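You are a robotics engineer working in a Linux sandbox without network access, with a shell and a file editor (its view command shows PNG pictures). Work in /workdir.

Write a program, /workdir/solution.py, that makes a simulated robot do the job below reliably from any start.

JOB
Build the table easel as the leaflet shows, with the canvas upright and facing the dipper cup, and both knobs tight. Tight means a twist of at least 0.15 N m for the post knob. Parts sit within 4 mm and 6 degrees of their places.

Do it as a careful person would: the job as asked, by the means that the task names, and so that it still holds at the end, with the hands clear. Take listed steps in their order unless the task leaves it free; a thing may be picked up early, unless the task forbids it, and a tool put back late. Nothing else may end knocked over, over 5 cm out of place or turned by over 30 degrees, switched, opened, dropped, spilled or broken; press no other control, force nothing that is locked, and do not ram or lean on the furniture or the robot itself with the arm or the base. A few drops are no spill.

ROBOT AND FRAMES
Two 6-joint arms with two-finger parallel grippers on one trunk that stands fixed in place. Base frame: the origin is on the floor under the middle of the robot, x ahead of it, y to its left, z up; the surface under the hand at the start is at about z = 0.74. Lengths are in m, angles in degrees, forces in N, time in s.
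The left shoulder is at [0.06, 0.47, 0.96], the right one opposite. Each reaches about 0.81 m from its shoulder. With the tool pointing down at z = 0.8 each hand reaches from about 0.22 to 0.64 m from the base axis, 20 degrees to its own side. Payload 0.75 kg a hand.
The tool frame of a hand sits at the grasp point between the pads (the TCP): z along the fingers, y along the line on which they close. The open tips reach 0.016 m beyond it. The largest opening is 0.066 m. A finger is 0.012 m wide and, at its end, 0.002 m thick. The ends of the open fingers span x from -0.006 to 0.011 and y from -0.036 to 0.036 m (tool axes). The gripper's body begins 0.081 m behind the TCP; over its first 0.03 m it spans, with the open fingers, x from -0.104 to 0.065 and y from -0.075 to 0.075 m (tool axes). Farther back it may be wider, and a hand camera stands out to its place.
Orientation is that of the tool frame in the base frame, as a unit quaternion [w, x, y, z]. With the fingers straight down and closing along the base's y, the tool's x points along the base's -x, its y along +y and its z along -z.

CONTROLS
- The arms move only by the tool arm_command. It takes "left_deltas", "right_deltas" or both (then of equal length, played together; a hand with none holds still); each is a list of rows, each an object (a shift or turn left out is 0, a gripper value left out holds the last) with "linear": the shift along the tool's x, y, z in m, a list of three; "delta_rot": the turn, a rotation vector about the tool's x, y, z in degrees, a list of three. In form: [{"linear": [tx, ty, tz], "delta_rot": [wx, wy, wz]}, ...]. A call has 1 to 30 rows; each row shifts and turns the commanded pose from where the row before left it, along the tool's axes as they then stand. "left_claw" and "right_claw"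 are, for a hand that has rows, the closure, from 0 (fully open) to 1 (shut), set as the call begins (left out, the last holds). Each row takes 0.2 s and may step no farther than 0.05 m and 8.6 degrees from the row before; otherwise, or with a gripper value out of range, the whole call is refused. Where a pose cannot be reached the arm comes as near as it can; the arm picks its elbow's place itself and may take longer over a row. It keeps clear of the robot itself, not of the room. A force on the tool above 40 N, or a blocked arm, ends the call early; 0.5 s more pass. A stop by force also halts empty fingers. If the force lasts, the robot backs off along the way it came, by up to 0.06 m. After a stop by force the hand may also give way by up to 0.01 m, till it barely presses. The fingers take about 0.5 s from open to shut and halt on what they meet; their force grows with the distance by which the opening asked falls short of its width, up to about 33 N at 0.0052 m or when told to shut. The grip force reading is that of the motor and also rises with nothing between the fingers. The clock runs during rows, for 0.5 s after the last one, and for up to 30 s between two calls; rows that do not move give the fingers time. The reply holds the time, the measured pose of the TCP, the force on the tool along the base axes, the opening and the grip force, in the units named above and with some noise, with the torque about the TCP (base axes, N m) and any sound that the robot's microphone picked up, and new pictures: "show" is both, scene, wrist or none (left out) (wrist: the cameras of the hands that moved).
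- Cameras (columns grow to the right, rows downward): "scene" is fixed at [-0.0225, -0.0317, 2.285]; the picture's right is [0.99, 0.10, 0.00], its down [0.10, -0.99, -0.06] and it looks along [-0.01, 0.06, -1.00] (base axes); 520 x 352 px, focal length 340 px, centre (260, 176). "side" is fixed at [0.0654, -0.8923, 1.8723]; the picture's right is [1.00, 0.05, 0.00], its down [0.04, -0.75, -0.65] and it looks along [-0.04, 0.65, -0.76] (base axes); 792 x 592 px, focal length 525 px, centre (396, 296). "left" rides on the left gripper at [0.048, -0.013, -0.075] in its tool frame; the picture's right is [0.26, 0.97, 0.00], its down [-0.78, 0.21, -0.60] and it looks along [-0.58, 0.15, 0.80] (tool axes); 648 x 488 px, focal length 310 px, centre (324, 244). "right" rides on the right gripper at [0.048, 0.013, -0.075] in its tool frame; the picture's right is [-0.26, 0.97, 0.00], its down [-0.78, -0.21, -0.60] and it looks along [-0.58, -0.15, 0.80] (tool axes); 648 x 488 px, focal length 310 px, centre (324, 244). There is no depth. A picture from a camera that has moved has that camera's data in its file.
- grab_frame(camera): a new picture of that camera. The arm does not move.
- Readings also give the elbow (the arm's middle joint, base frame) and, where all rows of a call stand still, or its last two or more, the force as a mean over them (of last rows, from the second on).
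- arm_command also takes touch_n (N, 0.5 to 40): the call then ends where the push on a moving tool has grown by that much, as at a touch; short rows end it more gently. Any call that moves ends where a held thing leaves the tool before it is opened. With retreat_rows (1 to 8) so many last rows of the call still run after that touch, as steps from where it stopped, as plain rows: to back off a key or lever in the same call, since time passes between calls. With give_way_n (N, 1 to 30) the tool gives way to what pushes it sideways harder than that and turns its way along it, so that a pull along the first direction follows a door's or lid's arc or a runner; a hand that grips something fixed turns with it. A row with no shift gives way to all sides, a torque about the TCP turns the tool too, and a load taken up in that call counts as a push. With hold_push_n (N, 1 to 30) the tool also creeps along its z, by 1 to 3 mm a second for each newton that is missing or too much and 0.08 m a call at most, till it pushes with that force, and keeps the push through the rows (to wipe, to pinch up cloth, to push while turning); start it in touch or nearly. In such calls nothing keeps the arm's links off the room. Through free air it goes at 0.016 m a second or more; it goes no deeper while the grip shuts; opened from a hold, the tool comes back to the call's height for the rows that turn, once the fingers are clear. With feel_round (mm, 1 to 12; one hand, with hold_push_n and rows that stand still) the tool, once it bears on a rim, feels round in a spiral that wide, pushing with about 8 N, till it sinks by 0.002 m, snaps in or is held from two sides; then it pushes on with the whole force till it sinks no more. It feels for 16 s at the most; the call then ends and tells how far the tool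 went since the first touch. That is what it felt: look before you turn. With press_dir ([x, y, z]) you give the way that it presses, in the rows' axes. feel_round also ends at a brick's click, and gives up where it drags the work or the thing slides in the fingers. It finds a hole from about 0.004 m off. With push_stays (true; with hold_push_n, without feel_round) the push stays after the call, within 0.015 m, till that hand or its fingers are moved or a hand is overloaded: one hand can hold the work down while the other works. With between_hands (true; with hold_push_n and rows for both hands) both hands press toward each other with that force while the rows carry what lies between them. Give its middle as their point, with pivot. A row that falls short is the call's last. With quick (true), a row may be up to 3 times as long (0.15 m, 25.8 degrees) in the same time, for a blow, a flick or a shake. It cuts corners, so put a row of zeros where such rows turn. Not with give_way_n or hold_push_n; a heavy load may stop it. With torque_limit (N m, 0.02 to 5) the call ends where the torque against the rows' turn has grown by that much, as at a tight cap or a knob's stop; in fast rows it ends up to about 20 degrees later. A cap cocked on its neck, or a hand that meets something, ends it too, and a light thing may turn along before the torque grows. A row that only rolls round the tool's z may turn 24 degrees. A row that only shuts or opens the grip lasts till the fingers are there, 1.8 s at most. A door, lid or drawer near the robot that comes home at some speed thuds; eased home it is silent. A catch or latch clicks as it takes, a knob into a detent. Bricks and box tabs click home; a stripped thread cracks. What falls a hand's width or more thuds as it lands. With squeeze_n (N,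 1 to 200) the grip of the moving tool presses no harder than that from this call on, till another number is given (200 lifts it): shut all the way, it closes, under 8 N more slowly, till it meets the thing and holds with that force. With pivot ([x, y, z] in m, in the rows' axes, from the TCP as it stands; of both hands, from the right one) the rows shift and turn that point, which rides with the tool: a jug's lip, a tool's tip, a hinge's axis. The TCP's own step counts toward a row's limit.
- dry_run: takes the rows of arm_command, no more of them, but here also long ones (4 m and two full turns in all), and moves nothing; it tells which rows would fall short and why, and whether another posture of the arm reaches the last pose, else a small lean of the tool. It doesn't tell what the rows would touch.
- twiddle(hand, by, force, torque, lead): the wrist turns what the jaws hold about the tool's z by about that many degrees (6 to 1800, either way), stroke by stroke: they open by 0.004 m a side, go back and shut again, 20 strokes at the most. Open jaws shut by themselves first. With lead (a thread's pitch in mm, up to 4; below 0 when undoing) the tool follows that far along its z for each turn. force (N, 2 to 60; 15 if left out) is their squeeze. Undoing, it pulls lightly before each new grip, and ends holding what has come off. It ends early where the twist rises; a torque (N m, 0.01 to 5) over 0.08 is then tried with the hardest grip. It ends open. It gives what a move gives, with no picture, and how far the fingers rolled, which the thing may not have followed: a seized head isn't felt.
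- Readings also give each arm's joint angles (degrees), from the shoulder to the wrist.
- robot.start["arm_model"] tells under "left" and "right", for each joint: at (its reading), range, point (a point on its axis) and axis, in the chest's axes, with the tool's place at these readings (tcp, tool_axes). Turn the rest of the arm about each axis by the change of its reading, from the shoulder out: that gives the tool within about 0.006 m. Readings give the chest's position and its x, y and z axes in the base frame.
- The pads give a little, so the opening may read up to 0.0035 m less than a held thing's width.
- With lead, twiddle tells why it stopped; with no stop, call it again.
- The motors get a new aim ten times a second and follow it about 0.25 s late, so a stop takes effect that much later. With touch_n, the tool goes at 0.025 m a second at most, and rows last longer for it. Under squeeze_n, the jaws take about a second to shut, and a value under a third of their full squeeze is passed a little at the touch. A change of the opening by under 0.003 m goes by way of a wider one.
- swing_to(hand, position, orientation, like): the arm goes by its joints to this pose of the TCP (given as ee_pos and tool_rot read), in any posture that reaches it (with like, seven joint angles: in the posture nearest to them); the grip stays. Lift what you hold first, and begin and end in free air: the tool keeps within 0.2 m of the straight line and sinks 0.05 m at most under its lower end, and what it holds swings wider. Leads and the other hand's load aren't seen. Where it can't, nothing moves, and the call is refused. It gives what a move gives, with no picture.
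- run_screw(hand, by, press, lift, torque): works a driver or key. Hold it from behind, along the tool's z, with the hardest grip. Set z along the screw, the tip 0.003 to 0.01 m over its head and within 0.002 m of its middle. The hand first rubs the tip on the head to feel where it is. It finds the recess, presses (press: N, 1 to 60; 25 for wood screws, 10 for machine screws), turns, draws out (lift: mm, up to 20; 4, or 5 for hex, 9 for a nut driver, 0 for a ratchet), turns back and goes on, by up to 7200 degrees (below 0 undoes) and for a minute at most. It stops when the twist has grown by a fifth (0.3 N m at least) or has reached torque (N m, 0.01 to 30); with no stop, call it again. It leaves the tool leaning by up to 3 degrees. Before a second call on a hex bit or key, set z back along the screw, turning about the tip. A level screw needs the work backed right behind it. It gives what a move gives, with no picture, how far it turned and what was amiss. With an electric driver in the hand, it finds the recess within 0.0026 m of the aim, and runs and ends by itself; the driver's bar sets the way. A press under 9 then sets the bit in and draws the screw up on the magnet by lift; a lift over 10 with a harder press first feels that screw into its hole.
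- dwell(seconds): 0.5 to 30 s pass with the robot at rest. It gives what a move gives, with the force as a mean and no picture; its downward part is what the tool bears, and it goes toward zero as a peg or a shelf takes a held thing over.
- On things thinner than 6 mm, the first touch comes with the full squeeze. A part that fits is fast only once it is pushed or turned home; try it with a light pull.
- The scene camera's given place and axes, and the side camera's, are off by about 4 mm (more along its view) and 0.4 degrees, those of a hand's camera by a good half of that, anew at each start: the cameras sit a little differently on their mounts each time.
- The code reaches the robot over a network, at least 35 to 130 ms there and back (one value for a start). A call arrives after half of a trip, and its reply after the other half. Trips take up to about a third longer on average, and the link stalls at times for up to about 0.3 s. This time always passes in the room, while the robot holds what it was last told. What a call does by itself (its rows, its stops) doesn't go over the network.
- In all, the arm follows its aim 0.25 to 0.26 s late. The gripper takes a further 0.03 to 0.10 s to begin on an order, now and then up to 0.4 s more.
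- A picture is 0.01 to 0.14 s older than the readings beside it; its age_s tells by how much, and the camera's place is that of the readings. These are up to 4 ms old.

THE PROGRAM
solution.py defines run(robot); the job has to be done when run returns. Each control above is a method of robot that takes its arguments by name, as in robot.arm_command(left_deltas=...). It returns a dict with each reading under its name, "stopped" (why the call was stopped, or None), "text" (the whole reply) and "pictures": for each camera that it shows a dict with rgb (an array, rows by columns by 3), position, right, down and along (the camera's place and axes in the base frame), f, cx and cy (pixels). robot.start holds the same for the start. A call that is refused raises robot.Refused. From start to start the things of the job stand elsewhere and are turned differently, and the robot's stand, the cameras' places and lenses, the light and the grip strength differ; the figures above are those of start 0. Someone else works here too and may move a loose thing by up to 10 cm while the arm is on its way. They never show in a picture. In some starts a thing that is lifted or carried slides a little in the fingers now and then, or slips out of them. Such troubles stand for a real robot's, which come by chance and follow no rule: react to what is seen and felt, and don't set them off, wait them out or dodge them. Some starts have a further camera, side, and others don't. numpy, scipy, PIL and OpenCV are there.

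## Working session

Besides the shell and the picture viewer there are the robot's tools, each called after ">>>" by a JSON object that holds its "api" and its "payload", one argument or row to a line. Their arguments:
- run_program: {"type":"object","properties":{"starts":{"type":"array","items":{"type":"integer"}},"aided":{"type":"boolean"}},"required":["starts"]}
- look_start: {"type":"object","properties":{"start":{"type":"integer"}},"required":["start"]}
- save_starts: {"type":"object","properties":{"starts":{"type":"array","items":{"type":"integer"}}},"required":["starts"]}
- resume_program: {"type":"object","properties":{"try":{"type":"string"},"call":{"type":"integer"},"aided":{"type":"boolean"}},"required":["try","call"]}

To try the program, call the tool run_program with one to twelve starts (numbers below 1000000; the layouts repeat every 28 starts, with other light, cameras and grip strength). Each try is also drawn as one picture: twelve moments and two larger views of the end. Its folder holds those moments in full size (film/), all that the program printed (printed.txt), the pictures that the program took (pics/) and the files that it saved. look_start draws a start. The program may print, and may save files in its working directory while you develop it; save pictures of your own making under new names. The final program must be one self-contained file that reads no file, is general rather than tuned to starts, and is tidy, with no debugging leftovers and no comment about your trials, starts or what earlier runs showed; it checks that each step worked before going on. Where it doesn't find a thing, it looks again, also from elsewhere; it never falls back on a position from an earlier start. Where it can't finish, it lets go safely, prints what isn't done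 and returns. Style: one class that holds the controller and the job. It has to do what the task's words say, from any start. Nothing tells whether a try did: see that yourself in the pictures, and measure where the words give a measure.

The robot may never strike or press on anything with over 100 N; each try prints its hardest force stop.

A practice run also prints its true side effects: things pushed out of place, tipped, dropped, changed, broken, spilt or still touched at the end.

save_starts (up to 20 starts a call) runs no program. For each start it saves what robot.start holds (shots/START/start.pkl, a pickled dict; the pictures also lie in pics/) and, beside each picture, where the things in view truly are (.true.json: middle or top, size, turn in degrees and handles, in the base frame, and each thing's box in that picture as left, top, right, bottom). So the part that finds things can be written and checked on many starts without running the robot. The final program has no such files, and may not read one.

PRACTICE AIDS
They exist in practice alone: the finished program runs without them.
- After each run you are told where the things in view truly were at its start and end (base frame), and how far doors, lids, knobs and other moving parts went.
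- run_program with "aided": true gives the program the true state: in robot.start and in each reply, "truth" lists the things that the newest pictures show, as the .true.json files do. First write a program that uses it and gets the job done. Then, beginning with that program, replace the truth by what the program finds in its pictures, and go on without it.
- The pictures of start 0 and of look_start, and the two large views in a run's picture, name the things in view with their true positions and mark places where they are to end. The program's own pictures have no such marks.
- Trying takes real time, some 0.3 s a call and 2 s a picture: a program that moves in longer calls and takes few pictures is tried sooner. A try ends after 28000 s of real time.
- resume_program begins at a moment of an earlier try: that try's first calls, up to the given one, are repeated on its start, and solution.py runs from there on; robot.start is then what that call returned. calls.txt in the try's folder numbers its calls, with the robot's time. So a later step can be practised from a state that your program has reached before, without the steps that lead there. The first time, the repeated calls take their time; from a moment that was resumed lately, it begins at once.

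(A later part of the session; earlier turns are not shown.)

View /workdir/view/a.png

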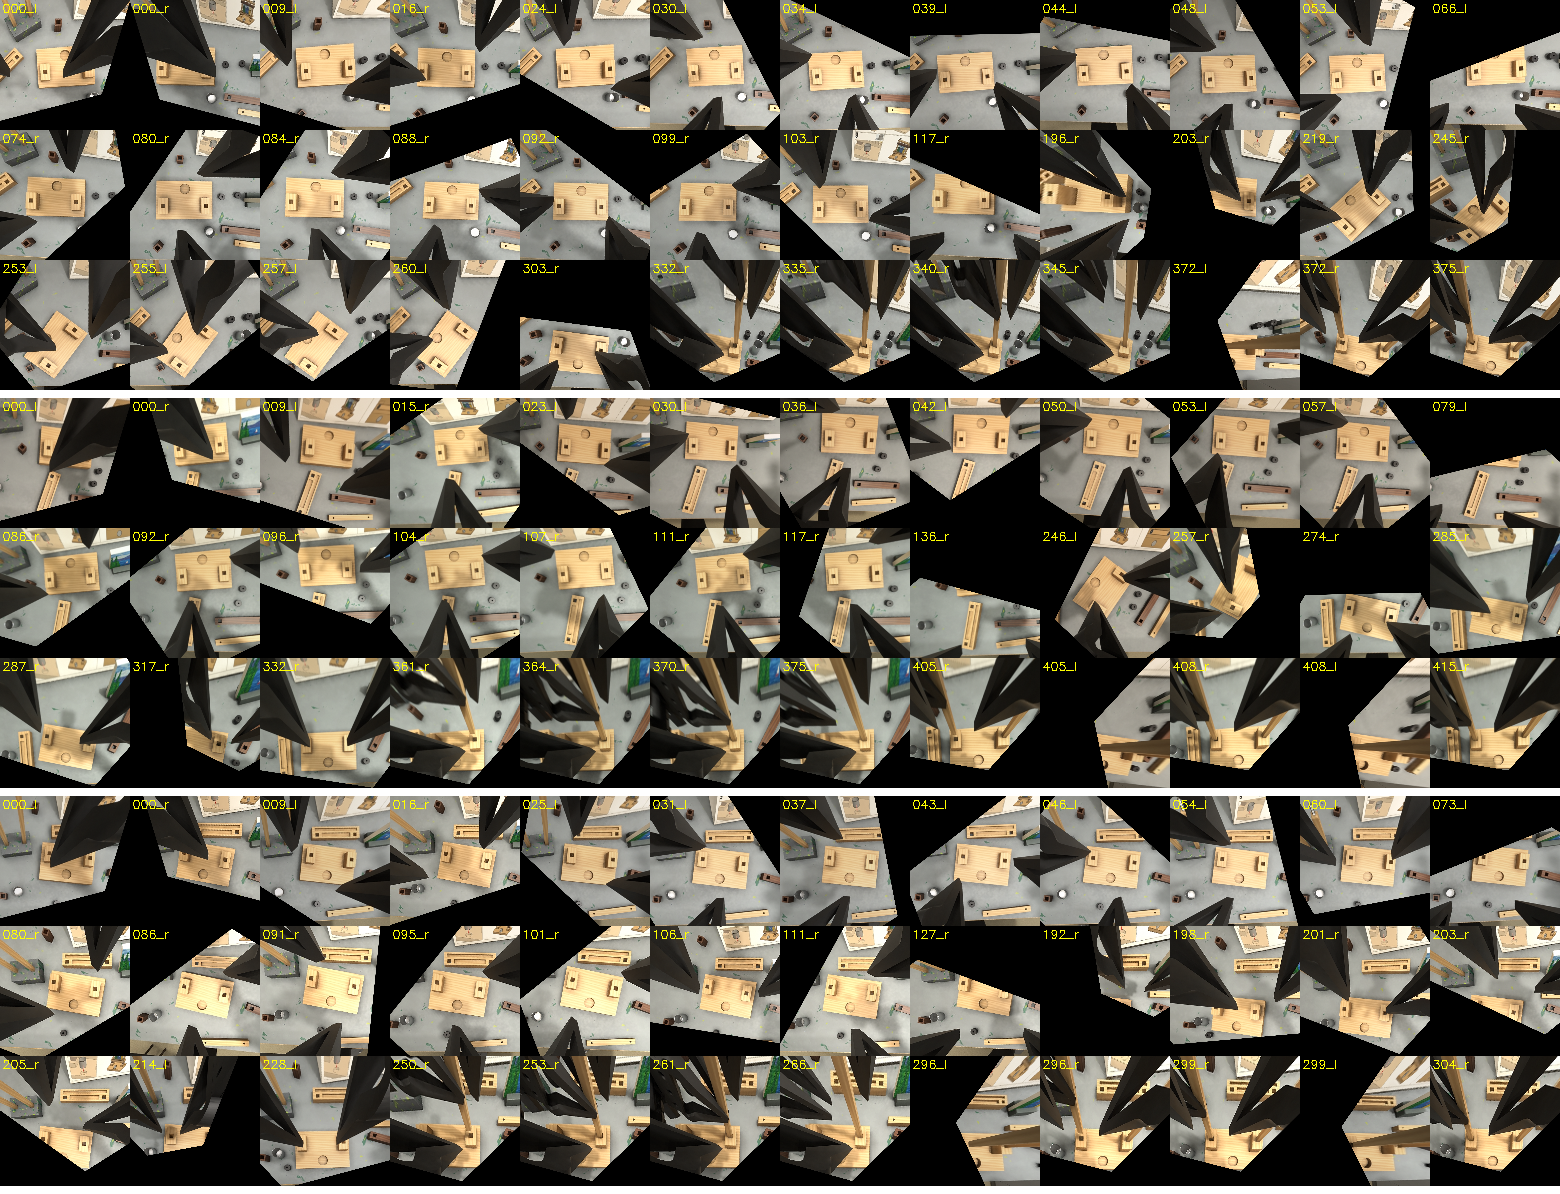

